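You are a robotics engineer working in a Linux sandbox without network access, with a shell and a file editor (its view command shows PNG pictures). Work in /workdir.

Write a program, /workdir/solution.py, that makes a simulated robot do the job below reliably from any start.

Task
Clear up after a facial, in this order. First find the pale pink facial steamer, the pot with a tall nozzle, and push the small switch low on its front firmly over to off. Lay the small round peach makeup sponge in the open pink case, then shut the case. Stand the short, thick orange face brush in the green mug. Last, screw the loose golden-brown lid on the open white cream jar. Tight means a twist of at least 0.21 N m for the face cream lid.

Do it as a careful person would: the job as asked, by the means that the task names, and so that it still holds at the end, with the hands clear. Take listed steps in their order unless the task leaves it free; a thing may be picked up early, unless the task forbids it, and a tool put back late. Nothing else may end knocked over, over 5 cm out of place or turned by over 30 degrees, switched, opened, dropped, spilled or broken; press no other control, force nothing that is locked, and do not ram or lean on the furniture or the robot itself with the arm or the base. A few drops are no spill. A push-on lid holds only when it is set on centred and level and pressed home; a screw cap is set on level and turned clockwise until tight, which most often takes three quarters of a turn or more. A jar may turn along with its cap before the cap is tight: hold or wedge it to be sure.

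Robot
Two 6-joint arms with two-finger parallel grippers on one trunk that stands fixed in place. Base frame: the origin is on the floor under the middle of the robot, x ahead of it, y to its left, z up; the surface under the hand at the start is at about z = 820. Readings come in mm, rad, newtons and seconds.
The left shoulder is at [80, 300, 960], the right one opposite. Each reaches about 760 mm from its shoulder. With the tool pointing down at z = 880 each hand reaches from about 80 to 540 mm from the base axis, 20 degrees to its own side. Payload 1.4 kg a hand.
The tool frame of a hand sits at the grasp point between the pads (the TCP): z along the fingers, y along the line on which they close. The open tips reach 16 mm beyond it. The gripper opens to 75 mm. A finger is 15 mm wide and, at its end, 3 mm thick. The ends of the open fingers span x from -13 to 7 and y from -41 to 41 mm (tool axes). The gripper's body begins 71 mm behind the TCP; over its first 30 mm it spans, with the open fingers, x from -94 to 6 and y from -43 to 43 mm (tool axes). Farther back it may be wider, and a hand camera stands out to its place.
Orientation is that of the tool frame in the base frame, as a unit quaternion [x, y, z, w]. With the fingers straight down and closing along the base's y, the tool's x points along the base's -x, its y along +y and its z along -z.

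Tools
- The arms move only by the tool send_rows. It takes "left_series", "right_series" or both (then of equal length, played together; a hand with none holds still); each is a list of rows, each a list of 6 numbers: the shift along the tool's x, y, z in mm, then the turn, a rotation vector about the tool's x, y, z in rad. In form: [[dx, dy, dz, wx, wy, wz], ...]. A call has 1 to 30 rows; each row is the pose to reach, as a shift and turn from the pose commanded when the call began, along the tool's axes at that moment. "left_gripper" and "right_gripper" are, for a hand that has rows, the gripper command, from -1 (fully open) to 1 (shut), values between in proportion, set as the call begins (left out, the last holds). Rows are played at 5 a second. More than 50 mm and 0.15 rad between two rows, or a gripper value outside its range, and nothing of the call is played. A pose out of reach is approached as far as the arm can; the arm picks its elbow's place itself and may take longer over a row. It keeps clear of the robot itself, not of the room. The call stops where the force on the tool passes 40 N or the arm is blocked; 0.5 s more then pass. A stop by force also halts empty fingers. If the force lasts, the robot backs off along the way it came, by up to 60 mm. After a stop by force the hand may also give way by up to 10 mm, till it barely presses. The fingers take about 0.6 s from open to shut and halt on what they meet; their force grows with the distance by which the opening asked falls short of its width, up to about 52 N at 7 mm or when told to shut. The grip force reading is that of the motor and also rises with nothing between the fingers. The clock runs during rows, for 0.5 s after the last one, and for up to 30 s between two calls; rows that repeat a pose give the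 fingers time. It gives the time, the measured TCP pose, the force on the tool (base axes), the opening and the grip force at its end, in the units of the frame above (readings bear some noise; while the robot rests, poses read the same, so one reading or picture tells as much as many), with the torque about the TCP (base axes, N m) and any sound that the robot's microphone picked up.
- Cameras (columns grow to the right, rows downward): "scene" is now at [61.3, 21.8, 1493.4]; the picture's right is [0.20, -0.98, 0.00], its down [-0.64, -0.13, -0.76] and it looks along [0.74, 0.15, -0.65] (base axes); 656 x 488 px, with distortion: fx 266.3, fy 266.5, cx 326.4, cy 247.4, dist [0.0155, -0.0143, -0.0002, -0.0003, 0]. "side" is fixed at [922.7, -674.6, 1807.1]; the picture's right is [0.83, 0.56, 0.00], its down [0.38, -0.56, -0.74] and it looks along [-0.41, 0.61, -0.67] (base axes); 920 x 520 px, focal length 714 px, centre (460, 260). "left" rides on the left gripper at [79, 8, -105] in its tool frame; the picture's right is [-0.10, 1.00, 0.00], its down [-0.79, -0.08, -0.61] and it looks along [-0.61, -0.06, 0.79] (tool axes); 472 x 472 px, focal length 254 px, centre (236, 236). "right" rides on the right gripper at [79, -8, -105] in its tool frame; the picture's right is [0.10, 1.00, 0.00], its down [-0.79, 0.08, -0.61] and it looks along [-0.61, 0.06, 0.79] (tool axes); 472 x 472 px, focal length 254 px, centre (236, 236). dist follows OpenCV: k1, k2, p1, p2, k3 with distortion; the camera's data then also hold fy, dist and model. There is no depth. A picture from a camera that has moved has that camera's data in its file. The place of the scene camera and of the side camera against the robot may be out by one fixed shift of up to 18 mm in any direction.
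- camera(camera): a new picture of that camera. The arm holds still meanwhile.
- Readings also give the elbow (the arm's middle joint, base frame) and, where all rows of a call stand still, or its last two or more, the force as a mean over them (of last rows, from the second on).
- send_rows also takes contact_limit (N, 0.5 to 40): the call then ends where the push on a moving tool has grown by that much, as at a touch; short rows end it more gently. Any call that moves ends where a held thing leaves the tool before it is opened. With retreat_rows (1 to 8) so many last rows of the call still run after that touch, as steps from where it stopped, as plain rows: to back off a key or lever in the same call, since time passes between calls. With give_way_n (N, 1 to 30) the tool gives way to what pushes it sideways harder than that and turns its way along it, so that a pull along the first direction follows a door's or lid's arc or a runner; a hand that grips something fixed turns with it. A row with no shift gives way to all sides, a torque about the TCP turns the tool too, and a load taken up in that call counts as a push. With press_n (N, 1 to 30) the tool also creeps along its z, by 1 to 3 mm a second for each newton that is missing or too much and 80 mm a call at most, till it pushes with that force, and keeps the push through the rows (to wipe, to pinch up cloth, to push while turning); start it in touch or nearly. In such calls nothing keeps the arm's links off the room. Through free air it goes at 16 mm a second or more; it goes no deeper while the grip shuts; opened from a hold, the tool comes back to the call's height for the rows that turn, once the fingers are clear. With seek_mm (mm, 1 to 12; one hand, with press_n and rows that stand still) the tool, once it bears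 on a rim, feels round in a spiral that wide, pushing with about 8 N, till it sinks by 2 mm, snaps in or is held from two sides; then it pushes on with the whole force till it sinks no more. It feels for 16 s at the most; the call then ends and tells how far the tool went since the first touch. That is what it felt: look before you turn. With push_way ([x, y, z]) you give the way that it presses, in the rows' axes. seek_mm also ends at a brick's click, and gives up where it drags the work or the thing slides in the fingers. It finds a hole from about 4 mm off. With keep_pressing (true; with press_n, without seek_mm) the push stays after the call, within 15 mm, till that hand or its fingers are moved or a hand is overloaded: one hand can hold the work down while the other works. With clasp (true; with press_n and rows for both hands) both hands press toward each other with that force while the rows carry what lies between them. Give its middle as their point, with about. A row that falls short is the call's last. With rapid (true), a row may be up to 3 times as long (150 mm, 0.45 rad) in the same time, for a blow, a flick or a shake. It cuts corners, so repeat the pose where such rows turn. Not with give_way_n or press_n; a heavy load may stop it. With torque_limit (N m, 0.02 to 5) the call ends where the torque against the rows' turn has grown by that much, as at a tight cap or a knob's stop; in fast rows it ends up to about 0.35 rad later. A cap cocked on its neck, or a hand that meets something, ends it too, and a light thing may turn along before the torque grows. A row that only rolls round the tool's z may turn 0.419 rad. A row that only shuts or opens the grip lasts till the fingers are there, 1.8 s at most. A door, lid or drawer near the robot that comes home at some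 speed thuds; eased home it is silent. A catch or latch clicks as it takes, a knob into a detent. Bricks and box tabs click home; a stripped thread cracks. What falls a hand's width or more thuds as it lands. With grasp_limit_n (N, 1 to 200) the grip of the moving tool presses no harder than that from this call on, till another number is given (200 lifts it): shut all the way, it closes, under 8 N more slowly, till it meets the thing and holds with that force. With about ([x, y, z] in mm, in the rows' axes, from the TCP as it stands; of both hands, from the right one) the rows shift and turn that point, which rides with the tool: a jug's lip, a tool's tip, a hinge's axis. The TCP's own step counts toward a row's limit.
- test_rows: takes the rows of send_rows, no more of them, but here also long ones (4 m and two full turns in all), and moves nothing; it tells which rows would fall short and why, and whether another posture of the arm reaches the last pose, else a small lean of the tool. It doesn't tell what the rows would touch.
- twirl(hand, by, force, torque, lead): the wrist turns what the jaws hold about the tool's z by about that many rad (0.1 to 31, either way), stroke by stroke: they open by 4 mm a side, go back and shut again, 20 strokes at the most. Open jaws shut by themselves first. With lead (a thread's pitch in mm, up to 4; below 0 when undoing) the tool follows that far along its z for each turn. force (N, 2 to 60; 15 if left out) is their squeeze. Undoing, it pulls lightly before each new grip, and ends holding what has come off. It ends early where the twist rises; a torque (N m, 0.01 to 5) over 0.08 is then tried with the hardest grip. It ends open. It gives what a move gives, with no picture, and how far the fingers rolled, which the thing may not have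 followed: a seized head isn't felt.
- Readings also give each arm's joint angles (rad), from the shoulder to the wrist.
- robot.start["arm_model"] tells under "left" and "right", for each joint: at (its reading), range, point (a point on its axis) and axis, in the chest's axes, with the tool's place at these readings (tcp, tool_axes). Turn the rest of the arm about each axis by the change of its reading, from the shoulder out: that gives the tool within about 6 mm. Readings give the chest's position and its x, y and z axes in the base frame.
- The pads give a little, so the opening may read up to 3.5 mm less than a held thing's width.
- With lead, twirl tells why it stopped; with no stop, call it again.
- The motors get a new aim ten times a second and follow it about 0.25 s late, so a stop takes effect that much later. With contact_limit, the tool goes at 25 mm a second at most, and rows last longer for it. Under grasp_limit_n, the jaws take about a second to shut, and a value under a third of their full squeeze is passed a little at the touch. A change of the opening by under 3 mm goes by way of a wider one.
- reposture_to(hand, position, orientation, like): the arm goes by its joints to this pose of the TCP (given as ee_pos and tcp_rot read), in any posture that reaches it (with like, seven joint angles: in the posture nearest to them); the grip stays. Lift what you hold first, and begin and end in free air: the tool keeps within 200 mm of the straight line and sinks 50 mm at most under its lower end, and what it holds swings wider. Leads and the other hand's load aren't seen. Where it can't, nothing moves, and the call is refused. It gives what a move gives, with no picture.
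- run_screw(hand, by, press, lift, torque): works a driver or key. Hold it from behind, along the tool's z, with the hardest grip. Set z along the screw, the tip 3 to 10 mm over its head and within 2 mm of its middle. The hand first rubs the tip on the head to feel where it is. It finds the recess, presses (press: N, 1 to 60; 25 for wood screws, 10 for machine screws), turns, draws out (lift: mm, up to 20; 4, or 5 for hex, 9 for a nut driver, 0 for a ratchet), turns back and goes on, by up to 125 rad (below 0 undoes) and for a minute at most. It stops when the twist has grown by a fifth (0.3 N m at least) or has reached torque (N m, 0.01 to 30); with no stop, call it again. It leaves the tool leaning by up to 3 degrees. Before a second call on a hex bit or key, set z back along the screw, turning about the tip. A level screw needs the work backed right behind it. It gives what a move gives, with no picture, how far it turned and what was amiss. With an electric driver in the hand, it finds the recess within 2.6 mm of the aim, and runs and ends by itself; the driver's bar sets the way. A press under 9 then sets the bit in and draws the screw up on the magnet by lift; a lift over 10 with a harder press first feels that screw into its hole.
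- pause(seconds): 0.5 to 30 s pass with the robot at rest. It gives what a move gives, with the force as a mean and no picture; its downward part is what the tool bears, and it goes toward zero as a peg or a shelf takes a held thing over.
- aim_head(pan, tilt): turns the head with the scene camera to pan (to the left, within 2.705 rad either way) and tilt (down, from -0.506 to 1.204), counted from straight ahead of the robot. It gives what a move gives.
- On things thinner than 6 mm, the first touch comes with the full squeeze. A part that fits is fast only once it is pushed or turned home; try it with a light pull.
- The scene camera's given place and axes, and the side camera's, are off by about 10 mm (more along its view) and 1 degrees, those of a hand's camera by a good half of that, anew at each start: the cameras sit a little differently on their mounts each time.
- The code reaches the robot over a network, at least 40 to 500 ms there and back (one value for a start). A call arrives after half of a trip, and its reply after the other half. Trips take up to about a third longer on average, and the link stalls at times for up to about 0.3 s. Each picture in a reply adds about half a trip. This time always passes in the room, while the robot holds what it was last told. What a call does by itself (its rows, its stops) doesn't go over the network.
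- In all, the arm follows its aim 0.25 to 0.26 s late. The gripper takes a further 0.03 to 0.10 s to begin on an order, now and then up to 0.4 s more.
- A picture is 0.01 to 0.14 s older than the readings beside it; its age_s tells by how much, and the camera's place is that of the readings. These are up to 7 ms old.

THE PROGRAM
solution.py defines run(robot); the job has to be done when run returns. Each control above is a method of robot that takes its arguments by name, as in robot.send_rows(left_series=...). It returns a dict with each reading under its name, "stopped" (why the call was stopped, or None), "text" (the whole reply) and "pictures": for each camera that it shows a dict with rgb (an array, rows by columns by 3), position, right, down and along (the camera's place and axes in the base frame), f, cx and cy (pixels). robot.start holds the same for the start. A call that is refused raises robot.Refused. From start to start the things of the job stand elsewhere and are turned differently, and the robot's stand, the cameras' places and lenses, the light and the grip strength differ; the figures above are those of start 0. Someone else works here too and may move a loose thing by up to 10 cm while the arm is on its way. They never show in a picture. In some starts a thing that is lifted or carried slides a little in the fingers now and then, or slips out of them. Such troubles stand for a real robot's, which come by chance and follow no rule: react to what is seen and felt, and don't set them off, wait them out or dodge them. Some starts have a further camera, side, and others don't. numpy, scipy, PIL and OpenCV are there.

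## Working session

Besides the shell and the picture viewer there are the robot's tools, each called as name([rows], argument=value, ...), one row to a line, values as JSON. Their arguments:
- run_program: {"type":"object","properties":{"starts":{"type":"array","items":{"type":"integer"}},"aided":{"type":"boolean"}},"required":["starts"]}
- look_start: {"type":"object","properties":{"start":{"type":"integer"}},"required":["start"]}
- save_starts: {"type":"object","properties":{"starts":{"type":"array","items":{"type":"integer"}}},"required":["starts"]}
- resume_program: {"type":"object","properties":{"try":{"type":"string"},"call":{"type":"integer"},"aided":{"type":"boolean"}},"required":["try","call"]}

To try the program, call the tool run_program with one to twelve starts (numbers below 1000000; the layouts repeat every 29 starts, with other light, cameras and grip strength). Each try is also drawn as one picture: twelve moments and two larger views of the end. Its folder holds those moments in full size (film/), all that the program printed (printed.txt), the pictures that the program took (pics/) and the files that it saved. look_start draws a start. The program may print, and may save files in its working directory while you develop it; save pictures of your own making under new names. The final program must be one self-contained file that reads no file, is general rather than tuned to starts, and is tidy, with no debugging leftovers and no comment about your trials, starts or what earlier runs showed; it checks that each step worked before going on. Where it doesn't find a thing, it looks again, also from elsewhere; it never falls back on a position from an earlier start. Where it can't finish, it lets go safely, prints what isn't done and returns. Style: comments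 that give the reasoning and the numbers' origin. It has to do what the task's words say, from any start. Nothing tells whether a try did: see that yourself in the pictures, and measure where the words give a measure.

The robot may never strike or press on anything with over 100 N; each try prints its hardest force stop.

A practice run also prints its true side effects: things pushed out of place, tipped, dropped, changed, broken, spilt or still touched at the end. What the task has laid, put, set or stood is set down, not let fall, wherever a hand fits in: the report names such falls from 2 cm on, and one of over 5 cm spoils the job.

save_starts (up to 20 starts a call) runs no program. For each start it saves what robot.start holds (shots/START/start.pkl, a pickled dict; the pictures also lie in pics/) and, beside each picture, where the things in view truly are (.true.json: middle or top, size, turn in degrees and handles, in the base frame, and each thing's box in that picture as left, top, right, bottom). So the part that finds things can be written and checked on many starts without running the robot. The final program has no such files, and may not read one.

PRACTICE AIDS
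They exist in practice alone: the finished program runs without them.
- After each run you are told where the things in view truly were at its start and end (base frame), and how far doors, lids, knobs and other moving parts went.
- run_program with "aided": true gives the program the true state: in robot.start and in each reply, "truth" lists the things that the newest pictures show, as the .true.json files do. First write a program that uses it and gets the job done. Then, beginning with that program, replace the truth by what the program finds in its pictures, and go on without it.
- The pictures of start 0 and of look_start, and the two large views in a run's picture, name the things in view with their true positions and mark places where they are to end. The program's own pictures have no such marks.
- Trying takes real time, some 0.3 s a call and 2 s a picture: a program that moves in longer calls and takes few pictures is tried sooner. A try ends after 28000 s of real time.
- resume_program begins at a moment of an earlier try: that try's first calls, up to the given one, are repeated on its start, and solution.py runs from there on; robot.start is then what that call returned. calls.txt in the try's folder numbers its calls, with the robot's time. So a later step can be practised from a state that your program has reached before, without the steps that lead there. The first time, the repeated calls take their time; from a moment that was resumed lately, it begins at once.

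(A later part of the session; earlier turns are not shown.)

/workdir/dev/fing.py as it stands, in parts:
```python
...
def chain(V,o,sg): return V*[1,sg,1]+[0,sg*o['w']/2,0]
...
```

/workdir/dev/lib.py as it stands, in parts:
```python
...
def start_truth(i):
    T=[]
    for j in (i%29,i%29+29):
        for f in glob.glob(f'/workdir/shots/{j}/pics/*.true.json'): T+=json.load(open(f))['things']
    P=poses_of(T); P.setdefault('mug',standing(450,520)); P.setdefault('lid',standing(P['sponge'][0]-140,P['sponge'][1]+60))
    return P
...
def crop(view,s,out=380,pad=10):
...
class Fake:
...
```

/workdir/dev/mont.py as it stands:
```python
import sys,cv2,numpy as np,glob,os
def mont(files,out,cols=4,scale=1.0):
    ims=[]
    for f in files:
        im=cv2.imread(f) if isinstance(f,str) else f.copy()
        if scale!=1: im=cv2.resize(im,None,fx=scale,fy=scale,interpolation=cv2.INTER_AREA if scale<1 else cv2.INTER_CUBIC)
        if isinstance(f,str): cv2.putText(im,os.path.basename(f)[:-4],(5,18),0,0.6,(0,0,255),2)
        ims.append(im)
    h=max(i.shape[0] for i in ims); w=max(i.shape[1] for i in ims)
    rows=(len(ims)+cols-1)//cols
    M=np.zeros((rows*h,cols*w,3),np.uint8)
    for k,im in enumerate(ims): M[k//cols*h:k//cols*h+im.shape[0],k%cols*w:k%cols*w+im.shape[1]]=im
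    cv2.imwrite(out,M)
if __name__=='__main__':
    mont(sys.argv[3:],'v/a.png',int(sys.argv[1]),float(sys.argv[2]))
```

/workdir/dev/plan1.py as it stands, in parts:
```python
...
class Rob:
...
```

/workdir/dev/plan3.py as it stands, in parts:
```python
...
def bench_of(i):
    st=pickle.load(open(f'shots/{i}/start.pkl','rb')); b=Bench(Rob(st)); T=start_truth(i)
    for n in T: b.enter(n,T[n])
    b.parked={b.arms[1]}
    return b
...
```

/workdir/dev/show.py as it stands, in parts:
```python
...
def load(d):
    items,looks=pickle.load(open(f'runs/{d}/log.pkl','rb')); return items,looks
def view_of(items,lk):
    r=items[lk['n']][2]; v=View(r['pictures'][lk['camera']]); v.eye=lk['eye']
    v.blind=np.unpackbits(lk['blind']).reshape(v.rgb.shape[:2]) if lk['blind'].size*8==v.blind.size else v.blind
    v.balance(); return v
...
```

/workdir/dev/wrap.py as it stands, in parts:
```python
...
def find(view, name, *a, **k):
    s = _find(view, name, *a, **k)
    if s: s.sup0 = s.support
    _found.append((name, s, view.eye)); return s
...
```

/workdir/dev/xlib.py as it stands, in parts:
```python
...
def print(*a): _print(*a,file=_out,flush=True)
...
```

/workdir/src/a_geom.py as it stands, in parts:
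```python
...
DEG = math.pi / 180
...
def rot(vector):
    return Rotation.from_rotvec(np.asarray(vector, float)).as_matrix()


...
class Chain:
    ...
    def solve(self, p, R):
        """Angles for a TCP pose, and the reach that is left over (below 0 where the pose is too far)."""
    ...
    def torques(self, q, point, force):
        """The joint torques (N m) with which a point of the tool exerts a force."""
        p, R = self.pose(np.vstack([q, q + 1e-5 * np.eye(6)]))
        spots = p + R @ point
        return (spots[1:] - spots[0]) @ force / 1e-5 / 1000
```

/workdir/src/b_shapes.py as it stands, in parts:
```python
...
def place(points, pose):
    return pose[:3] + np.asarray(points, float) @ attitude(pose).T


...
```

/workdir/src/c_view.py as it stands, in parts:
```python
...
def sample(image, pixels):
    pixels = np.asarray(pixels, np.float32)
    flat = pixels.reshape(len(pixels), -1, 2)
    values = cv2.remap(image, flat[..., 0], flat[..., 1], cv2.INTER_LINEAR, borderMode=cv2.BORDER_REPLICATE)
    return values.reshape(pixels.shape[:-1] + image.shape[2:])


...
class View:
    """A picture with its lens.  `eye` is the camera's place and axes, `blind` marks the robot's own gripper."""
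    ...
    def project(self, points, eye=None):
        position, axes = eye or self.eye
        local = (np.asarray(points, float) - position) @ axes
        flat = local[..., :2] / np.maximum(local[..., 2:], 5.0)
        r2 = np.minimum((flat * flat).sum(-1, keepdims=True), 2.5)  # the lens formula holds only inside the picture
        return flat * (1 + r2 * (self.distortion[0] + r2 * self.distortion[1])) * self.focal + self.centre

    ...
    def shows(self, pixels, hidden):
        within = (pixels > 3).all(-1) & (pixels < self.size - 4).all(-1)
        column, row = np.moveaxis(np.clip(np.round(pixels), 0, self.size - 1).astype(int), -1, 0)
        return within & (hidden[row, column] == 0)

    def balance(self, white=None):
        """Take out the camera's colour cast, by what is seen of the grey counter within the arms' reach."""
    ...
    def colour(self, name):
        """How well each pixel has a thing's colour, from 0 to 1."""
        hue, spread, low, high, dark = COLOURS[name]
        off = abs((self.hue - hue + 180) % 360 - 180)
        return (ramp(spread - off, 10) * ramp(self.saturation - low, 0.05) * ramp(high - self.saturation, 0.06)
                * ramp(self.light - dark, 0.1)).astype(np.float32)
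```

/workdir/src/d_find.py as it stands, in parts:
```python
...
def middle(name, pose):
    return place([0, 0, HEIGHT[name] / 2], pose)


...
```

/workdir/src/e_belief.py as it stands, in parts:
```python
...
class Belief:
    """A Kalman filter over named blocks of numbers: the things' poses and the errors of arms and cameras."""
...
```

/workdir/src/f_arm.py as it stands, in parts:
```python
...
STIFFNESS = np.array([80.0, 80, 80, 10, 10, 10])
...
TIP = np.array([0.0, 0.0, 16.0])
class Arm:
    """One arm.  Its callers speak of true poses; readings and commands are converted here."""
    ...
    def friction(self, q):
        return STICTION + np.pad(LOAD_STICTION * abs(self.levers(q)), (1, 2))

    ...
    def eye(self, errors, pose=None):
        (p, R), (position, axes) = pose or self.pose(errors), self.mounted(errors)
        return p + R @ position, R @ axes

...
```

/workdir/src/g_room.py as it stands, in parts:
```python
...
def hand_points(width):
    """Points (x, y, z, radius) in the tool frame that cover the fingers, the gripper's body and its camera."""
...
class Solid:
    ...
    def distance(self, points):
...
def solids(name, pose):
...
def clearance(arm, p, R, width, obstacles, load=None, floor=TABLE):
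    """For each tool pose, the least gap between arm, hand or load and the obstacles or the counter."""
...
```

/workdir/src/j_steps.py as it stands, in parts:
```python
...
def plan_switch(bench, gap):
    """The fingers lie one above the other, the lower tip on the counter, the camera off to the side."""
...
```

```bash
cd /workdir && ls dev runs && cat dev/wrap.py dev/full.py dev/ed.py dev/lib.py dev/show.py dev/plan3.py dev/b5.py dev/b9.py
```

```text
dev:
b1.py
b2.py
b3.py
b4.py
b5.py
b6.py
b7.py
b8.py
b9.py
cams.py
col.py
e1.py
e2.py
e3.py
ed.py
fing.pkl
fing.py
fing2.py
full.py
g2.py
grip_view.py
kin.py
lib.py
mont.py
plan1.py
plan2.py
plan3.py
pnp.pkl
pnp.py
pnp2.py
pnp3.py
replay.py
show.py
stiff.py
stiff2.py
stiff3.py
stiff4.py
t1.py
t2.py
t3.py
t4.py
t5.py
t6.py
t7.py
views.pkl
vis0.py
wrap.py
x1.py
x2.py
x3.py
xlib.py
z1.py
z2.py

runs:
003_start0
004_start0
004_start23
004_start4
005_start0
005_start4
007_start0
008_start0
009_start0
010_start0
011_start0
011_start4
012_start0
013_start0
014_start0
015_start15
015_start2
016_start0
017_start0
017_start15
018_start0
018_start1
018_start15
018_start2

# ==== development wrapper
import pickle, time as _time, traceback
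np.set_printoptions(suppress=True, precision=1, linewidth=220)
_out = open('out.txt', 'w')
def note(*a): print(*[str(x).replace('\n', ' | ') for x in a], file=_out, flush=True)
class _Log:
    def __init__(s, robot):
        s.r = robot; s.items = [('start', {}, robot.start)]; s.start = robot.start; s.Refused = robot.Refused; s.n = 0
    def __getattr__(s, name):
        f = getattr(s.r, name)
        def g(**k):
            out = f(**k); s.n += 1; s.items.append((name, k, out))
            extra = {a: b for a, b in out.items() if 'sound' in a or 'heard' in a}
            if out.get('stopped') or extra: note(f'#{s.n}', name, 'STOPPED', out.get('stopped'), extra)
            return out
        return g
_looks = []
_absorb, _learn, _find, _look = Belief.absorb, Bench.learn, find, Bench.look
_found = []
def find(view, name, *a, **k):
    s = _find(view, name, *a, **k)
    if s: s.sup0 = s.support
    _found.append((name, s, view.eye)); return s
def _learn2(self, view, camera, eye_of, wanted, lost):
    before = {n: self[n] for n in self.known}
    seen = _learn(self, view, camera, eye_of, wanted, lost)
    _looks.append(dict(n=self.robot.n, camera=camera, eye=view.eye, blind=np.packbits(view.blind), found=[(n, s and s.pose, s and (s.overlap, s.sup0), e, s and s.pixels[s.weight > .3]) for n, s, e in _found], belief={n: self[n] for n in self.known}))
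    txt = ' '.join(f"{n}:{s.overlap:.2f}/{s.sup0:.2f}" + (f"/{norm(self[n][:3] - before[n][:3]):.1f}" if n in before else '') if s else f"{n}:-" for n, s, e in _found); _found.clear()
    note(f'#{self.robot.n} look', camera, wanted if camera != 'scene' else '', txt)
    for a in self.arms:
        if a.held and a.side == camera: note('    held', a.held.point(HOLDS[a.held.name].height), np.degrees(np.arcsin(a.held.axis()[:2])), 'w', a.width)
    return seen
Bench.learn = _learn2
def _absorb2(self, *a):
    m = _absorb(self, *a)
    if m: note('    MOVED', m)
    return m
Belief.absorb = _absorb2
_travel = Bench.travel
def _travel2(self, arm, p, R, width=None):
    note(f'#{self.robot.n} travel', arm.side, p, 'q', np.degrees(arm.chain.solve(p, R)[0]).round(), 'lean', round(math.degrees(math.acos(-R[2, 2])))); return _travel(self, arm, p, R, width)
Bench.travel = _travel2
_settle = Arm.settle
def _settle2(self, p, R, *a, **k):
    n = self.robot.n; r = _settle(self, p, R, *a, **k); q, A = self.pose()
    note(f'#{self.robot.n} settle {self.robot.n - n}x', p, 'err', q - p, np.degrees(rotvec(A @ R.T)), 'F', self.force); return r
Arm.settle = _settle2
def truth_of(robot, *names):
    for nm, k, r in robot.items[::-1]:
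        if 'truth' in r:
            T = {t['name']: t for t in r['truth'] if 'centre' in t}
            return [(T[k]['centre'], T[k].get('yaw'), T[k].get('tilt')) if k in T else None for k in names]
_play = Arm.play
def _play2(self, poses, width=None, push=None, at=TIP):
    _play(self, poses, width, push, at)
    if self.held and self.held.name == 'lid' and len(poses) and (push is not None or (self.pose()[0] + self.pose()[1] @ self.held.point(0))[2] < TABLE + 49):
        p, R = self.pose(); T = truth_of(self.robot, 'face cream lid', 'face cream jar'); r = self.robot.items[-1][2]
        note(f'#{self.robot.n} lid', None if push is None else np.ravel(push)[-1], p + R @ self.held.point(0), 'F', np.array(r.get(self.side + '_mean force', self.force)), 'Tz', self.torque[2], 'w', self.width, T and [t and (*map(int, t[0]), int(t[1]), t[2]) for t in T], T and all(T) and round((T[0][1] - T[1][1]) % 360))
Arm.play = _play2
_attempt, _back_off = attempt, back_off
def attempt(bench, step):
    note('=====', step.__name__, f'#{bench.robot.n}'); return _attempt(bench, step)
def back_off(bench, trouble):
    note('!!!!!', f'#{bench.robot.n}', repr(trouble), [f.name for f in traceback.extract_tb(trouble.__traceback__)][1:]); print('!', bench.robot.n, str(trouble)[:50]); return _back_off(bench, trouble)
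def _noted(f):
    def g(*a, **k):
        r = f(*a, **k); note('   ', f.__name__, '->', r); return r
    return g
tighten, sponge_inside, brush_inside, capped = map(_noted, (tighten, sponge_inside, brush_inside, capped))
def _wrap(main):
    def run(robot):
        robot = _Log(robot)
        try: main(robot)
        except Exception: note(traceback.format_exc()[-900:]); print(traceback.format_exc()[-200:])
        finally:
            note('cpu', _time.process_time())
            pickle.dump((robot.items, _looks), open('log.pkl', 'wb'))
    return run
run = _wrap(run)
def sub(path, old, new, count=1):
    path='/workdir/'+path; s=open(path).read(); assert old in s, (path, old); open(path,'w').write(s.replace(old,new,count))
def cut(path, a, b, new):
    path='/workdir/'+path; s=open(path).read(); i=s.index(a); j=s.index(b,i) if b else len(s); open(path,'w').write(s[:i]+new+s[j:])
import pickle,sys,glob,json,time,os
sys.path.insert(0,'/workdir/dev'); sys.path.insert(0,'/workdir')
from mont import mont
for _f in sorted(glob.glob('/workdir/src/[a-y]_*.py')): exec(compile(open(_f).read(),_f,'exec'))
np.set_printoptions(suppress=True,precision=2,linewidth=200)
def poses_of(T):
    """true poses from a list of truth entries"""
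    D={}
    for t in T: D[t['name']+('_top' if 'top' in t else '')]=t
    P={}
    for k,n in(('makeup sponge','sponge'),('silicone face brush','brush'),('face cream lid','lid'),('face cream jar','jar')):
        if k in D: P[n]=standing(*D[k]['centre'][:2])
    if 'tooth mug' in D: t=D['tooth mug']; P['mug']=standing(*(np.array(t['centre'])-17.5*heading(t['yaw']*DEG))[:2],t['yaw']*DEG)
    if 'mint mug_top' in D: P['mug']=standing(*D['mint mug_top']['top'][:2],D['mint mug_top']['yaw']*DEG)
    if 'travel soap case lid' in D:
        t=D['travel soap case lid']; ax=np.array(t['axis']); yaw=math.atan2(-ax[1],-ax[0])
        c=np.array(t['pivot'])-34*heading(yaw+math.pi/2); P['case']=standing(c[0],c[1],yaw,t['now']*DEG)
    for k in('travel soap case','travel soap case_top'):
        if k in D and 'case' in P: t=D[k]; P['case'][:2]=t.get('centre',t.get('top'))[:2]
    if 'steamer switch' in D:
        t=D['steamer switch']; P['switch']=standing(*t['pivot'][:2],0,t['now']*DEG); P['steamer']=P['switch'].copy()
    return P
def start_truth(i):
    T=[]
    for j in (i%29,i%29+29):
        for f in glob.glob(f'/workdir/shots/{j}/pics/*.true.json'): T+=json.load(open(f))['things']
    P=poses_of(T); P.setdefault('mug',standing(450,520)); P.setdefault('lid',standing(P['sponge'][0]-140,P['sponge'][1]+60))
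    return P
def draw(view,items,scale=2,box=None):
    im=cv2.resize(view.rgb[...,::-1].astype(np.uint8),None,fx=scale,fy=scale,interpolation=cv2.INTER_CUBIC)
    for s in items:
        if s is None: continue
        for h in hulls(view,s.name,s.pose): cv2.polylines(im,[(((h+.5)*scale-.5)*16).astype(np.int32)],True,(255,0,0),1,cv2.LINE_AA,4)
        if hasattr(s,'pixels') and scale>2:
            for p,w in zip(s.pixels,s.weight):
                if w>.3: cv2.circle(im,tuple((((p+.5)*scale-.5)*16).astype(int).tolist()),16,(0,0,255),-1,cv2.LINE_AA,4)
    if box is not None: im=im[max(0,int(box[1]*scale)):int(box[3]*scale),max(0,int(box[0]*scale)):int(box[2]*scale)]
    return im
def crop(view,s,out=380,pad=10):
    r=np.vstack(hulls(view,s.name,s.pose)); c=(r.min(0)+r.max(0))/2; h=(r.max(0)-r.min(0)).max()/2+pad; k=out/(2*h)
    M=np.float32([[k,0,out/2-k*c[0]],[0,k,out/2-k*c[1]]])
    im=cv2.warpAffine(view.rgb[...,::-1].astype(np.uint8),M,(out,out),flags=cv2.INTER_CUBIC)
    f=lambda p:((np.asarray(p)-c)*k+out/2)*16
    for hh in hulls(view,s.name,s.pose): cv2.polylines(im,[f(hh).astype(np.int32)],True,(255,0,0),1,cv2.LINE_AA,4)
    if hasattr(s,'pixels'):
        for p,w in zip(s.pixels,s.weight):
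            if w>.3: cv2.circle(im,tuple(f(p).astype(int).tolist()),20,(0,0,255),-1,cv2.LINE_AA,4)
    return im
class Fake:
    def __init__(s,name,pose): s.name=name; s.pose=pose
from lib import *
def load(d):
    items,looks=pickle.load(open(f'runs/{d}/log.pkl','rb')); return items,looks
def view_of(items,lk):
    r=items[lk['n']][2]; v=View(r['pictures'][lk['camera']]); v.eye=lk['eye']
    v.blind=np.unpackbits(lk['blind']).reshape(v.rgb.shape[:2]) if lk['blind'].size*8==v.blind.size else v.blind
    v.balance(); return v
if __name__=='__main__':
    items,looks=load(sys.argv[1]); ims=[]
    for lk in looks:
        if str(lk['n']) in sys.argv[3:] or len(sys.argv)==3:
            v=view_of(items,lk); n=sys.argv[2]
            if n=='all': im=draw(v,[Fake(k,p) for k,p in lk['belief'].items() if ((np.vstack(shape(k,p))-v.eye[0])@v.eye[1][:,2]).min()>10],1)
            else:
                if n not in lk['belief'] or not v.shows(v.project(middle(n,lk['belief'][n])),v.blind*0): continue
                s=Fake(n,lk['belief'][n])
                for f in lk['found']:
                    if f[0]==n and f[1] is not None: s.pixels=f[4]; s.weight=np.ones(len(f[4]))
                im=crop(v,s,380,14)
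            cv2.putText(im,str(lk['n']),(5,18),0,.6,(0,0,255),2); ims.append(im)
    mont(ims,'v/a.png',4)
from plan1 import *
def bench_of(i):
    st=pickle.load(open(f'shots/{i}/start.pkl','rb')); b=Bench(Rob(st)); T=start_truth(i)
    for n in T: b.enter(n,T[n])
    b.parked={b.arms[1]}
    return b
def show(p):
    if p.cost==np.inf: return 'INF'
    q=np.degrees(p.arm.chain.solve(p.p,p.R)[0]).round()
    return f"{p.cost:.1f}{p.arm.side[0]} l{math.degrees(math.acos(-p.R[2,2])):.0f} r{q[5]:.0f}"
if __name__=='__main__':
  for i in range(29):
    b=bench_of(i); o=f'{i:2d}'
    p=plan_switch(b,3.5); o+=' sw '+show(p)
    if p.cost<np.inf: o+=f" az {math.degrees(math.atan2(p.R[1,2],p.R[0,2])):.0f} gap {clearance(p.arm,p.p[None],p.R[None],3.5,b.obstacles('switch'),floor=0)[0]:.0f} floor {clearance(p.arm,p.p[None],p.R[None],3.5,[])[0]:.1f}"
    print(o,flush=True)
from lib import *
items,looks=pickle.load(open(f'runs/{sys.argv[1]}/log.pkl','rb'))
for a,b in zip(sys.argv[2::2],sys.argv[3::2]):
  for n in range(int(a),int(b)):
    nm,k,r=items[n]
    if nm!='send_rows': continue
    p=np.array(r['left_ee_pos']); R=Rotation.from_quat(r['left_tcp_rot']).as_matrix()
    T=[t for t in r.get('truth',[]) if t['name']=='steamer switch']
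    print(n,(p+R@TIP).round(1),np.array(r.get('left_mean force')),T and (T[0]['pivot'],T[0]['now']),r.get('heard') or '')
  print()
from lib import *
# when did things move (truth)?
items,looks=pickle.load(open(f'runs/{sys.argv[1]}/log.pkl','rb')); last={}
for n,(nm,k,r) in enumerate(items):
    o=''
    for t in r.get('truth',[]):
        if 'centre' in t and any(w in t['name'] for w in sys.argv[2:]):
            c=np.array(t['centre']); key=t['name']
            if key in last and norm(c-last[key])>2.5: o+=f" {key.split()[-1]} {c.astype(int).tolist()} t{t.get('tilt')}"; last[key]=c
            last.setdefault(key,c)
    if o: print(n,nm,o)
```

```bash
cd /workdir && cat dev/plan1.py | head -30; ls runs/018_start0 runs/018_start0/film; head -40 runs/018_start0/out.txt | cut -c1-220
```

```text
from lib import *
class Rob:
    def __init__(s,start): s.start=start
def setup(i):
    st=pickle.load(open(f'shots/{i}/start.pkl','rb')); B=Belief(); return {h:Arm(Rob(st),h,B) for h in('left','right')},start_truth(i)
def obst(T,skip=()): return [s for n in T if n not in skip for s in solids(n,T[n])]
if __name__=='__main__':
  for i in range(29):
    arms,T=setup(i); out=f'{i:2d} '
    # switch
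    az,le,ro=(a*DEG for a in grid(np.arange(-45,46,7.5),np.arange(35,71,4),np.r_[-115:-59:8,60:116:8]))
    R=tool_axes(az,le,ro); tip=place([-5,0,10.5],T['switch']); p=tip-R@[0,0,16]; best=[]
    for h,a in arms.items():
        k=np.flatnonzero(a.reaches(p+[4,0,0],R))
        if not len(k): continue
        g=clearance(a,p[k],R[k],0,obst(T,('switch',)),floor=TABLE-4); c=strain(a,p[k],R[k])+cramped(g,5,16)+3*(1-R[k,0,2])+2*abs(R[k,2,0]); j=c.argmin()
        best.append((c[j],h,np.degrees([az[k[j]],le[k[j]],ro[k[j]]]).round(),g[j].round(),a.chain.solve(p[k[j]],R[k[j]])[1].round()))
    b=min(best,key=lambda b:b[0]) if best else None
    out+=f'sw {b[0]:.1f} {b[1][0]} {b[2]} gap {b[3]} spare {b[4]}' if b else 'sw none'
    # sponge
    best=[]; c0=middle('sponge',T['sponge']); Rp,lp,tp=orientations(np.arange(0,56,5),(0,)); Rq,lq,tq=orientations(np.arange(-40,56,5),(-24,-12,0,12,24)); t0=time.time()
    for h,a in arms.items():
        p=c0+[0,0,1]-Rp@[0,0,9]; k=np.flatnonzero(a.reaches(p,Rp)&a.reaches(p+[0,0,40]-Rp@[0,0,20],Rp))
        if not len(k): continue
        c=strain(a,p[k],Rp[k])+cramped(clearance(a,p[k],Rp[k],70,obst(T,('sponge',))),1,4)+3*abs(tp[k])
        for fall in (2,10,18):
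          cq=place([0,0,3+14+fall],T['case']); q=cq+[0,0,1]-Rq@[0,0,9]; m=np.flatnonzero(a.reaches(q,Rq)&a.reaches(q+[0,0,40]-Rq@[0,0,20],Rq))
          if not len(m): continue
          g=clearance(a,q[m],Rq[m],58,obst(T,('sponge',))); d=strain(a,q[m],Rq[m])+cramped(g,1.5,7)+fall/10
          tilt=np.arccos(np.clip(Rp[k][:,2]@Rq[m][:,2].T,-1,1)); tot=c[:,None]+d[None]+(tilt/(20*DEG))**2
runs/018_start0:
calls.txt
film
film.png
log.pkl
out.txt
pics
printed.txt
solution.py

runs/018_start0/film:
00_0s.png
01_11s.png
02_18s.png
03_30s.png
04_44s.png
05_56s.png
06_73s.png
07_85s.png
08_97s.png
09_109s.png
10_126s.png
11_126s.png
===== prepare #0
#3 travel left [ 360.  300. 1030.] q [ 0. 84. 73. -0. -0. -0.] lean 12
#5 travel right [ 360. -300. 1030.] q [-0. 84. 73. -0.  0.  0.] lean 12
#8 look scene  brush:0.81/1.00 case:0.98/0.94 jar:0.87/0.87 lid:0.92/1.00 mug:0.97/1.00 sponge:0.95/1.00 steamer:0.90/0.75
#8 travel left [ 450.1  515.1 1017.3] q [29. 57. 39. -2. -0. -0.] lean 20
#11 look left ('mug',) mug:0.96/0.83/25.4
#11 travel left [439.3 259.5 979.7] q [ -6.  75.  74. -19.  -0.  -0.] lean 20
#13 look left ('brush',) brush:0.94/1.00/10.8 jar:0.96/0.96/11.1 lid:0.97/1.00/11.3 sponge:0.95/1.00/9.9 steamer:0.88/0.82/10.8
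#13 travel left [444.1 -48.5 967.2] q [-42.  51.  44. -23.  -0.  -0.] lean 30
#15 look left ('case',) case:0.99/0.72/6.5 sponge:0.97/1.00/6.3
===== switch_off #15
#15 travel left [611.1 183.6 950.1] q [ -9.  51.  52. -41.  -2.  28.] lean 40
#17 look left ('switch',) steamer:0.91/0.63/0.4 switch:0.82/0.74/0.2
#17 travel left [650.  164.3 859.7] q [-20.  44.  80. -93.  11. -82.] lean 57
#19 look left ('switch',) steamer:0.85/0.50/3.3 switch:0.82/0.71/2.9
#21 settle 2x [674.3 162.9 847.7] err [ 0.  -0.2 -1.2] [ 0.1  0.2 -0.1] F [-3.7  1.2  0.6]
#22 look left ('switch',) steamer:0.74/0.53/1.1 switch:0.77/0.69/0.8
#23 settle 1x [687.4 161.4 838.8] err [-0.3  0.3 -2.2] [ 0.  -0.1  0.1] F [-4.9  1.1  2.7]
#29 send_rows STOPPED None {'heard': 'click'}
===== stow_sponge #30
#30 travel left [586.1  50.4 893.6] q [-22.  40.  45. -42. -18. -22.] lean 40
#32 look left ('sponge',) case:0.98/0.90/0.3 sponge:0.98/1.00/0.6
#34 settle 2x [595.2  38.7 864.4] err [ 0.2 -0.5 -1.6] [-0.   0.3 -0.1] F [-7.6  3.4 -0.6]
#35 look left ('sponge',) case:0.98/0.64/0.6 sponge:0.99/1.00/0.8
#37 settle 2x [601.1  32.1 848.3] err [-0.  -0.1 -1.3] [ 0.2 -0.1  0.4] F [ 7.5 -3.   0.1]
#41 settle 4x [603.7  29.  840.3] err [-0.2 -0.2  0.4] [0.2 0.1 0.2] F [ 3.7 -1.7 -0.5]
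#43 travel left [ 501.2 -102.8  892.9] q [-42.  33.  31. -34.  -5.  -7.] lean 36
#45 look left ('case',) sponge:0.94/0.63 case:0.98/0.85/0.3
    held [1.4 0.3 7.1] [-35.4  -0.8] w 38.8
#50 settle 5x [ 500.4 -103.1  887.9] err [-1.3  0.4 -2.4] [ 0.1  0.4 -0.1] F [-6.4  5.4 -1.3]
#51 look left ('case',) sponge:0.95/0.63 case:0.98/0.78/0.2
    held [-1.5  0.3 11.4] [-31.6  -0.7] w 38.8
#53 look left ('case',) sponge:0.95/0.78 case:0.98/0.81/0.1
    held [-3.8  0.  15. ] [-28.6  -0.7] w 38.8
#53 travel left [495.4 -96.6 896.1] q [-41.  37.  37. -36.  -5.  -7.] lean 36
#55 look left ('case',) sponge:0.96/0.86 case:0.99/0.92/0.1
    held [-5.4 -0.2 17.6] [-26.9  -0.4] w 38.8
#56 settle 1x [493.6 -93.9 893.3] err [-0.9 -0.5 -1. ] [-0.1  0.2 -0.1] F [ 4.9 -4.2  0.9]
#57 look left ('case',) sponge:0.96/0.87 case:0.98/0.79/0.1
    held [-5.7 -0.2 18.2] [-26.4  -0.1] w 38.8
```

```bash
cd /workdir && python3 dev/b9.py 018_start0 brush; cat > dev/c1.py <<'E'
from lib import *
from plan1 import Rob
items,looks=pickle.load(open('runs/018_start0/log.pkl','rb'))
lk=[l for l in looks if l['n']==17][0]
print(lk['belief']['brush'], start_truth(0)['brush'], lk['belief']['switch'],start_truth(0)['switch'])
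a=Arm(Rob(items[0][2]),'left',Belief())
for n in (16,18):
    print(n,items[n][0],items[n][2]['left_ee_pos'],items[n][2]['left_joint angles'])
r=items[16][2]; p=np.array(r['left_ee_pos']); R=Rotation.from_quat(r['left_tcp_rot']).as_matrix()
rows=np.array(items[18][1]['left_series']); P=p+rows[:,:3]@R.T; A=R@rot(rows[:,3:])
off=lk['belief']['switch'][:3]*0
ob=solids('brush',lk['belief']['brush'])
for pp,aa in zip(P,A):
    cloud=hand_points(75); pts=pp+cloud[:,:3]@aa.T; d=np.min([s.distance(pts)-cloud[:,3] for s in ob],0)
    print(pp.round(),np.degrees(a.chain.solve(pp,aa)[0]).round(),clearance(a,pp[None],aa[None],75,ob,floor=0).round(),cloud[d.argmin()],d.min().round())
E
python3 dev/c1.py; python3 dev/mont.py 2 1 runs/018_start0/film/02_18s.png runs/018_start0/film/03_30s.png; cat runs/018_start0/calls.txt | head -30 | cut -c1-100
```

```text
0 start  toothbrush [429, -495, 840] t87
1 send_rows  toothbrush [419, -380, 840] t87 toothbrush [429, -495, 840] t87
2 send_rows  toothbrush [419, -380, 840] t87 toothbrush [429, -495, 840] t87
3 aim_head  toothbrush [419, -380, 840] t87 toothbrush [429, -495, 840] t87
4 send_rows  toothbrush [419, -380, 840] t87 toothbrush [429, -495, 840] t87
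5 send_rows  toothbrush [419, -380, 840] t87 toothbrush [429, -495, 840] t87
6 send_rows  toothbrush [419, -380, 840] t87 toothbrush [429, -495, 840] t87
18 send_rows  brush [562, 317, 834] t94
[504.05 254.34 820.17  -0.     0.    -0.24   0.  ] [509. 258. 820.   0.   0.   0.   0.] [718.09 160.9  819.72  -0.     0.     0.02   0.16] [727.   165.   820.     0.     0.     0.     0.16]
16 send_rows [617.2, 183.3, 945.8] [0.168, 0.707, 0.0, 1.131, 0.6, 1.555, 0.454]
18 send_rows [654.7, 165.1, 860.2] [0.351, 0.827, 0.0, 1.621, -0.295, 1.78, -1.471]
[618. 182. 933.] [-10.  49.  52. -43.  -0.  24.] [52.] [  7.   68.5 -66.    0. ] 52.0
[619. 183. 928.] [-10.  48.  53. -45.   0.  20.] [47.] [  87.    0. -114.   27.] 47.0
[622. 183. 920.] [-11.  48.  54. -47.   1.  14.] [36.] [  87.    0. -114.   27.] 36.0
[624. 183. 914.] [-11.  48.  56. -50.   2.   9.] [26.] [  87.    0. -114.   27.] 26.0
[627. 183. 907.] [-12.  47.  57. -52.   2.   4.] [17.] [  87.    0. -114.   27.] 17.0
[629. 184. 901.] [-12.  47.  58. -55.   3.  -1.] [8.] [  87.    0. -114.   27.] 8.0
[632. 184. 894.] [-13.  47.  60. -57.   3.  -7.] [-2.] [  87.    0. -114.   27.] -2.0
[635. 184. 889.] [-14.  47.  61. -60.   4. -13.] [-11.] [  87.    0. -114.   27.] -11.0
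[637. 184. 884.] [-14.  46.  63. -62.   5. -18.] [-18.] [  87.    0. -114.   27.] -18.0
[639. 184. 879.] [-15.  46.  64. -65.   5. -24.] [-24.] [  87.    0. -114.   27.] -24.0
[642. 184. 875.] [-15.  46.  65. -68.   6. -29.] [-24.] [  87.    0. -114.   27.] -24.0
[644. 183. 871.] [-16.  45.  67. -70.   7. -35.] [-19.] [  87.    0. -114.   27.] -19.0
[646. 182. 868.] [-16.  45.  68. -73.   7. -40.] [-13.] [  87.    0. -114.   27.] -13.0
[648. 181. 865.] [-17.  45.  70. -75.   8. -46.] [-6.] [  87.    0. -114.   27.] -6.0
[649. 180. 863.] [-17.  44.  71. -78.   9. -52.] [0.] [  87.    0. -114.   27.] 0.0
[651. 178. 861.] [-18.  44.  73. -81.   9. -57.] [6.] [  87.    0. -114.   27.] 6.0
[652. 176. 859.] [-18.  44.  74. -83.  10. -63.] [12.] [  87.    0. -114.   27.] 12.0
[652. 174. 858.] [-19.  43.  75. -86.  11. -69.] [17.] [  87.    0. -114.   27.] 17.0
[653. 171. 857.] [-19.  43.  77. -89.  11. -74.] [20.] [  87.    0. -114.   27.] 20.0
[653. 168. 856.] [-20.  43.  78. -91.  12. -80.] [24.] [  87.    0. -114.   27.] 24.0
[652. 166. 856.] [-20.  42.  79. -93.  12. -83.] [25.] [  87.    0. -114.   27.] 25.0
[652. 165. 856.] [-20.  42.  80. -94.  13. -85.] [26.] [  87.    0. -114.   27.] 26.0
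[652. 165. 856.] [-20.  42.  80. -94.  13. -85.] [26.] [  87.    0. -114.   27.] 26.0
[652. 165. 856.] [-20.  42.  80. -94.  13. -85.] [26.] [  87.    0. -114.   27.] 26.0
1 2.0 s send_rows
2 4.0 s send_rows
3 5.2 s aim_head
4 7.0 s send_rows
5 11.4 s send_rows
6 13.2 s send_rows
7 17.5 s send_rows
8 17.6 s camera
9 23.9 s send_rows
10 26.9 s send_rows
11 26.9 s camera
12 30.3 s send_rows
13 30.3 s camera
14 34.1 s send_rows
15 34.2 s camera
16 37.9 s send_rows
17 38.0 s camera
18 43.6 s send_rows
19 43.6 s camera
20 45.3 s send_rows
21 46.5 s send_rows
22 46.6 s camera
23 48.1 s send_rows
24 50.0 s send_rows
25 52.0 s send_rows
26 54.0 s send_rows
27 56.0 s send_rows
28 58.0 s send_rows
29 59.7 s send_rows
30 61.3 s send_rows
```

View /workdir/v/a.png

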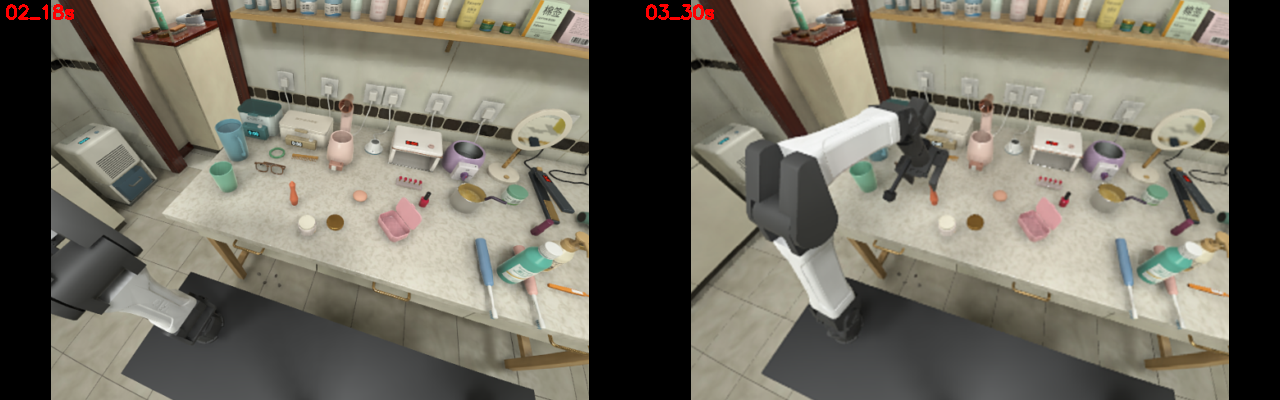

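```bash
cd /workdir && grep -n "=====\|!!!" runs/018_start2/out.txt | head; python3 dev/b5.py 018_start2 22 32; python3 dev/b5.py 018_start0 22 32; cat > dev/c2.py <<'E'
from plan3 import *
for i in (0,2,1):
    b=bench_of(i); p=plan_switch(b,3.5); a=p.arm; q=a.chain.solve(p.p,p.R)[0]
    J=np.array([a.chain.torques(q,TIP,e) for e in np.eye(3)])*1000
    C=J@np.diag(1/STIFFNESS/1000)@J.T
    print(i,np.degrees(q).round(),'C mm/N\n',C,'\nK\n',np.linalg.inv(C),'\nJ\n',J.round(),'\nfric Nm',a.friction(q)*STIFFNESS)
E
python3 dev/c2.py
```

```text
1:===== prepare #0
13:===== switch_off #17
21:!!!!! #34 Trouble('the switch did not click over') ['switch_off']
28:!!!!! #52 Trouble('the switch did not click over') ['switch_off']
34:!!!!! #70 Trouble('the switch did not click over') ['switch_off']
41:!!!!! #88 Trouble('the switch did not click over') ['switch_off']
48:!!!!! #105 Trouble('the switch did not click over') ['switch_off']
22 [705.9 169.  850.7] [-7.36  1.97  0.02] ([727.0, 165.0, 836.0], 9.0) 
23 [706.4 168.8 849.8] [ 8.05 -3.09 -0.27] ([727.0, 165.0, 836.0], 9.0) 
24 [705.8 169.3 854.9] [11.9  -3.68 -1.25] ([727.0, 165.0, 836.0], 9.0) 
26 [704.7 170.3 839.3] [ 8.89 -3.14 -0.02] ([727.0, 165.0, 836.0], 9.0) 
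27 [702.9 171.3 830.7] [10.59 -3.81 -0.5 ] ([727.0, 165.0, 836.0], 9.0) 
28 [698.9 171.4 822.6] [-12.48   2.85   5.04] ([727.0, 165.0, 836.0], 9.0) 
29 [699.7 171.3 822.3] [-15.77   3.48   6.37] ([727.0, 165.0, 836.0], 9.0) 
30 [702.  170.  822.5] [-13.75   2.26   7.  ] ([727.0, 165.0, 836.0], 9.0) 
31 [704.1 169.9 822.4] [-9.96  1.25  6.86] ([727.0, 165.0, 836.0], 9.0) 

23 [706.7 164.2 833. ] [-7.44  2.04  1.82] ([727.0, 165.0, 836.0], 9.0) 
24 [705.8 163.8 825. ] [-12.39   2.91   6.84] ([727.0, 165.0, 836.0], 9.0) 
25 [710.5 161.3 825. ] [-12.42   1.77   7.03] ([727.0, 165.0, 836.0], 9.0) 
26 [715.6 159.2 824.8] [-13.18   2.64   7.65] ([727.0, 165.0, 836.0], 9.0) 
27 [718.7 158.6 825. ] [-12.94   2.13   6.59] ([727.0, 165.0, 836.0], 9.0) 
28 [720.9 158.1 825. ] [-13.77   2.42   7.63] ([727.0, 165.0, 836.0], 1.8) 
29 [707.5 160.3 833.6] [ 6.42 -1.83 -2.77] ([727.0, 165.0, 836.0], -9.0) click
30 [673.9 165.4 856.5] [ 6.47 -2.06 -2.07] ([727.0, 165.0, 836.0], -9.0) 
31 [599.8  48.6 880.4] [ 2.65 -0.69  1.  ] ([727.0, 165.0, 836.0], -9.0) 

0 [-18.  30.  64. -93.   9. -85.] C mm/N
 [[ 2.81  0.2   5.05]
 [ 0.2   9.08 -0.93]
 [ 5.05 -0.93 12.25]] 
K
 [[ 1.46 -0.09 -0.61]
 [-0.09  0.12  0.05]
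 [-0.61  0.05  0.34]] 
J
 [[ 135.  129. -256. -123.   -6.  -22.]
 [ 660.  -41.   81.   39.  184.    3.]
 [   0.  650. -422. -212.   36.  -38.]] 
fric Nm [0.2  1.12 0.46 0.06 0.03 0.03]
2 [-17.  20.  27. -45.   6. -83.] C mm/N
 [[ 4.82  0.01  5.24]
 [ 0.01  9.11 -0.67]
 [ 5.24 -0.67  9.95]] 
K
 [[ 0.49 -0.02 -0.26]
 [-0.02  0.11  0.02]
 [-0.26  0.02  0.24]] 
J
 [[ 135.  131. -218. -191.   14.  -34.]
 [ 660.  -40.   66.   58.  181.    4.]
 [   0.  651. -403. -152.   48.  -28.]] 
fric Nm [0.2  1.18 0.47 0.05 0.03 0.03]
1 [-17.  15.  26. -66.  -5. -93.] C mm/N
 [[ 3.34  1.35  5.45]
 [ 1.35  9.96 -1.33]
 [ 5.45 -1.33 13.58]] 
K
 [[ 1.26 -0.24 -0.53]
 [-0.24  0.15  0.11]
 [-0.53  0.11  0.3 ]] 
J
 [[ 185.  130. -194. -144.   31.  -24.]
 [ 710.  -40.   59.   44.  184.   10.]
 [   0.  713. -458. -211.   17.  -36.]] 
fric Nm [0.2  1.23 0.49 0.06 0.03 0.03]
```

```bash
cd /workdir && head -30 runs/018_start1/out.txt | cut -c1-170; cat > dev/c3.py <<'E'
from show import *
ims=[]
for d,n in (('018_start1',8),('018_start0',8)):
    items,looks=load(d); lk=[l for l in looks if l['n']==n][0]; v=view_of(items,lk)
    T=start_truth(int(d.split('start')[1])); s=Fake('steamer',T['steamer'])
    ims.append(crop(v,s,380,25)); v.rgb=np.dstack([v.colour('steamer')*255]*3); ims.append(crop(v,s,380,25))
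items,looks=load('018_start0')
for n in (19,22):
    lk=[l for l in looks if l['n']==n][0]; v=view_of(items,lk); ims.append(crop(v,Fake('switch',lk['belief']['switch']),380,25))
items,looks=load('017_start0')
for lk in looks:
    v=view_of(items,lk)
    if 'switch' in lk['belief'] and lk['n']>45 and v.shows(v.project(middle('switch',lk['belief']['switch'])),v.blind) and len(ims)<8: ims.append(crop(v,Fake('switch',lk['belief']['switch']),380,15))
mont(ims,'v/a.png',4)
E
python3 dev/c3.py
```

```text
===== prepare #0
#3 travel left [ 359.9  300.  1030. ] q [-0. 84. 73. -0.  0.  0.] lean 12
#5 travel right [ 359.9 -300.  1030. ] q [ 0. 84. 72. -0. -0. -0.] lean 12
#8 look scene  brush:0.82/1.00 case:0.97/0.96 jar:0.69/0.69 lid:0.94/1.00 mug:0.95/0.86 sponge:0.94/1.00 steamer:-
#10 look scene  brush:0.85/1.00/6.8 case:0.97/0.96/7.6 jar:0.80/0.80/4.8 lid:0.95/1.00/5.4 mug:0.96/0.89/4.7 sponge:0.95/1.00/7.3 steamer:-
    MOVED ['mug']
#12 look scene  brush:0.86/1.00/11.4 case:0.98/0.91/10.8 jar:0.77/0.77/8.1 lid:0.96/1.00/8.1 mug:0.95/0.89/11.3 sponge:0.95/1.00/10.9 steamer:-
#12 travel left [ 453.2  214.5 1007.9] q [-12.  69.  60. -10.   0.   0.] lean 20
#15 look left () brush:0.91/1.00/7.4 case:0.97/0.91/8.7 jar:0.81/0.81/7.7 lid:0.96/0.97/7.6 mug:0.86/0.69/5.8 sponge:0.92/0.96/8.4 steamer:-
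#15 travel left [ 414.2  401.2 1007.9] q [ 16.  77.  70. -13.   0.   0.] lean 20
#17 look left () brush:0.94/1.00/7.2 mug:0.95/0.68/7.7 steamer:-
#17 travel left [541.5 217.  993.2] q [-10.  59.  50. -21.   0.   0.] lean 30
#19 look left () brush:0.95/1.00/1.0 case:0.96/0.95/1.0 jar:- lid:0.98/1.00/1.0 sponge:0.94/1.00/1.1 steamer:-
#19 travel left [417.4  56.3 993.2] q [-34.  73.  70. -27.   0.   0.] lean 30
#21 look left () brush:0.97/1.00/3.3 case:0.97/0.87/3.4 jar:0.86/0.86/3.4 lid:0.97/0.99/3.6 sponge:0.93/1.00/3.4 steamer:-
#21 travel left [ 334.4  219.3 1007.9] q [-16.  96.  90. -14.   0.   0.] lean 20
#23 look left () brush:0.89/1.00/0.5 case:- jar:0.74/0.74/0.4 lid:0.92/0.99/0.4 mug:0.99/0.71/0.5 sponge:0.88/1.00/0.5 steamer:-
#23 travel left [521.6 382.4 993.2] q [ 10.  64.  58. -24.   0.   0.] lean 30
#25 look left () brush:0.95/1.00/0.3 steamer:-
#25 travel left [509.2  35.3 973.2] q [-31.  61.  62. -41.   0.   0.] lean 40
#27 look left () case:0.97/0.90/0.4 lid:0.98/1.00/0.3 sponge:0.94/0.96/0.4 steamer:-
#27 travel left [ 397.3 -101.6  973.2] q [-50.  60.  61. -41.   0.   0.] lean 40
#29 look left () case:0.98/0.95/0.2 steamer:-
!!!!! #29 Lost('the steamer is not where it was expected') ['prepare', 'need']
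#34 travel left [ 359.9  300.  1030. ] q [-0. 84. 73. -0.  0.  0.] lean 12
#38 look scene  brush:0.83/1.00/1.0 case:0.98/0.93/1.3 jar:0.71/0.71/0.7 lid:0.93/1.00/0.9 mug:- mug:- sponge:0.94/1.00/1.2 steamer:-
    MOVED ['mug']
#40 look scene  brush:0.84/1.00/0.3 case:0.98/0.99/0.5 jar:0.75/0.75/0.3 lid:0.94/1.00/0.4 mug:0.82/0.50/3.2 sponge:0.95/1.00/0.5 steamer:-
    MOVED ['mug']
#42 look scene  brush:0.86/1.00/0.3 case:0.98/0.91/0.5 jar:0.81/0.81/0.2 lid:0.94/1.00/0.3 mug:0.71/0.53/4.1 sponge:0.95/1.00/0.4 steamer:-
```

View /workdir/v/a.png

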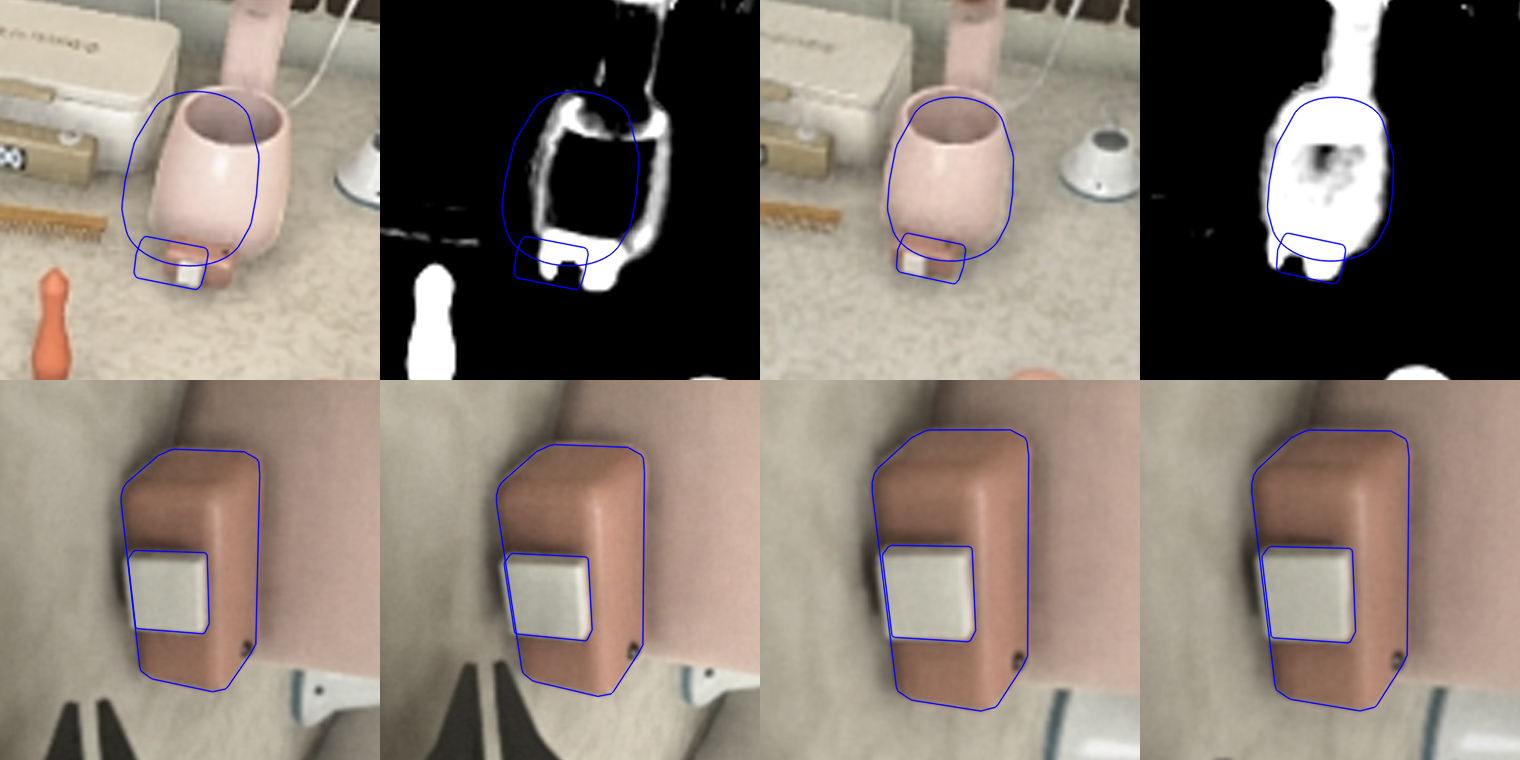

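```bash
cd /workdir && cat > dev/c4.py <<'E'
from lib import *
NAMES={'makeup sponge':'sponge','silicone face brush':'brush','face cream lid':'lid','face cream jar':'jar','mint mug':'mug','tooth mug':'mug','travel soap case':'case','steamer switch':'steamer'}
def scene(i,cam='scene'):
    st=pickle.load(open(f'shots/{i}/start.pkl','rb')); v=View(st['pictures'][cam]); v.balance()
    T=json.load(open(glob.glob(f'shots/{i}/pics/*{cam}.true.json')[0]))['things']
    return v,start_truth(i),{NAMES[t['name']] for t in T if t['name'] in NAMES}
if __name__=='__main__':
  for i in range(58):
    v,T,vis=scene(i)
    # align by the case
    s=find(v,'case',T['case'],60,v.blind); off=v.project(middle('case',s.pose))-v.project(middle('case',T['case'])) if s else np.zeros(2)
    pts=place(np.array([[25,y,z] for y in(-25,-15,-5,5,15) for z in (45,55,65)]),T['steamer'])
    px=v.project(pts)+off
    h,sat,l=[np.median(sample(x,px)) for x in (v.hue,v.saturation,v.light)]
    print(f"{i:2d} a{sat*math.cos(h*DEG):.2f} b{sat*math.sin(h*DEG):5.2f} l{l:.2f} w{v.white.astype(int)}",'V' if 'steamer' in vis else '-',end=' | ' if i%3<2 else '\n')
E
python3 dev/c4.py
```

```text
 0 a0.10 b-0.01 l1.03 w[193 186 172] V |  1 a0.07 b-0.05 l1.04 w[214 204 184] V |  2 a0.08 b-0.02 l1.07 w[223 210 188] V
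 3 a0.11 b-0.01 l0.93 w[221 206 189] V |  4 a0.10 b-0.00 l0.96 w[179 168 149] V |  5 a0.08 b 0.01 l1.00 w[251 235 216] V
 6 a0.10 b-0.01 l0.96 w[197 187 165] V |  7 a0.10 b-0.02 l1.12 w[187 187 179] V |  8 a0.09 b-0.04 l1.11 w[197 184 165] V
 9 a0.09 b-0.00 l1.02 w[227 219 205] V | 10 a0.10 b-0.01 l1.07 w[204 195 184] V | 11 a0.07 b-0.02 l1.07 w[223 225 213] V
12 a0.10 b 0.00 l1.17 w[181 174 153] V | 13 a0.11 b-0.01 l1.02 w[211 194 166] V | 14 a0.13 b 0.00 l0.90 w[183 177 167] V
15 a0.09 b-0.01 l1.06 w[184 177 160] V | 16 a0.11 b 0.00 l1.03 w[205 193 169] V | 17 a0.09 b-0.02 l1.04 w[221 210 190] V
18 a0.10 b-0.00 l1.05 w[154 157 152] V | 19 a0.06 b-0.01 l1.13 w[218 202 179] V | 20 a0.11 b-0.01 l0.94 w[203 193 175] V
21 a0.10 b-0.02 l1.04 w[180 181 166] V | 22 a0.10 b-0.03 l0.98 w[254 238 214] V | 23 a0.09 b-0.02 l1.02 w[230 183 148] V
24 a0.10 b-0.02 l1.04 w[211 203 182] V | 25 a0.11 b-0.02 l1.01 w[214 203 183] V | 26 a0.08 b-0.02 l1.05 w[207 206 198] V
27 a0.10 b-0.01 l1.04 w[220 188 163] V | 28 a0.11 b-0.00 l1.06 w[207 194 176] V | 29 a0.01 b 0.01 l1.00 w[254 254 251] V
30 a0.09 b-0.02 l1.10 w[211 203 184] V | 31 a0.08 b 0.00 l1.02 w[224 220 206] V | 32 a0.09 b-0.03 l1.02 w[233 209 176] V
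33 a0.10 b-0.00 l0.94 w[204 191 174] V | 34 a0.11 b-0.02 l1.00 w[189 176 160] V | 35 a0.11 b-0.01 l1.05 w[200 195 181] V
36 a0.09 b-0.02 l1.14 w[183 179 167] V | 37 a0.10 b-0.02 l1.09 w[182 171 151] V | 38 a0.11 b-0.00 l0.89 w[181 169 148] V
39 a0.11 b-0.01 l1.04 w[198 191 173] V | 40 a0.09 b-0.00 l1.09 w[218 202 183] V | 41 a0.08 b-0.03 l1.07 w[204 183 154] V
42 a0.09 b-0.02 l1.02 w[226 214 195] V | 43 a0.09 b-0.01 l1.19 w[177 172 149] V | 44 a0.19 b 0.01 l0.98 w[254 244 215] V
45 a0.11 b-0.02 l0.96 w[222 217 196] V | 46 a0.08 b-0.01 l1.04 w[202 193 177] V | 47 a0.10 b 0.00 l1.04 w[179 168 161] V
48 a0.10 b-0.02 l1.01 w[230 215 209] V | 49 a0.09 b-0.03 l0.95 w[226 211 178] V | 50 a0.09 b-0.04 l1.03 w[175 161 145] V
51 a0.10 b-0.02 l1.03 w[211 201 183] V | 52 a0.10 b-0.02 l0.99 w[212 203 178] V | 53 a0.09 b-0.02 l1.02 w[197 193 188] V
54 a0.08 b-0.04 l1.03 w[229 220 194] V | 55 a0.11 b-0.01 l0.93 w[230 219 205] V | 56 a0.09 b-0.04 l0.99 w[201 188 162] V
57 a0.11 b-0.02 l0.98 w[226 202 178] V | 
```

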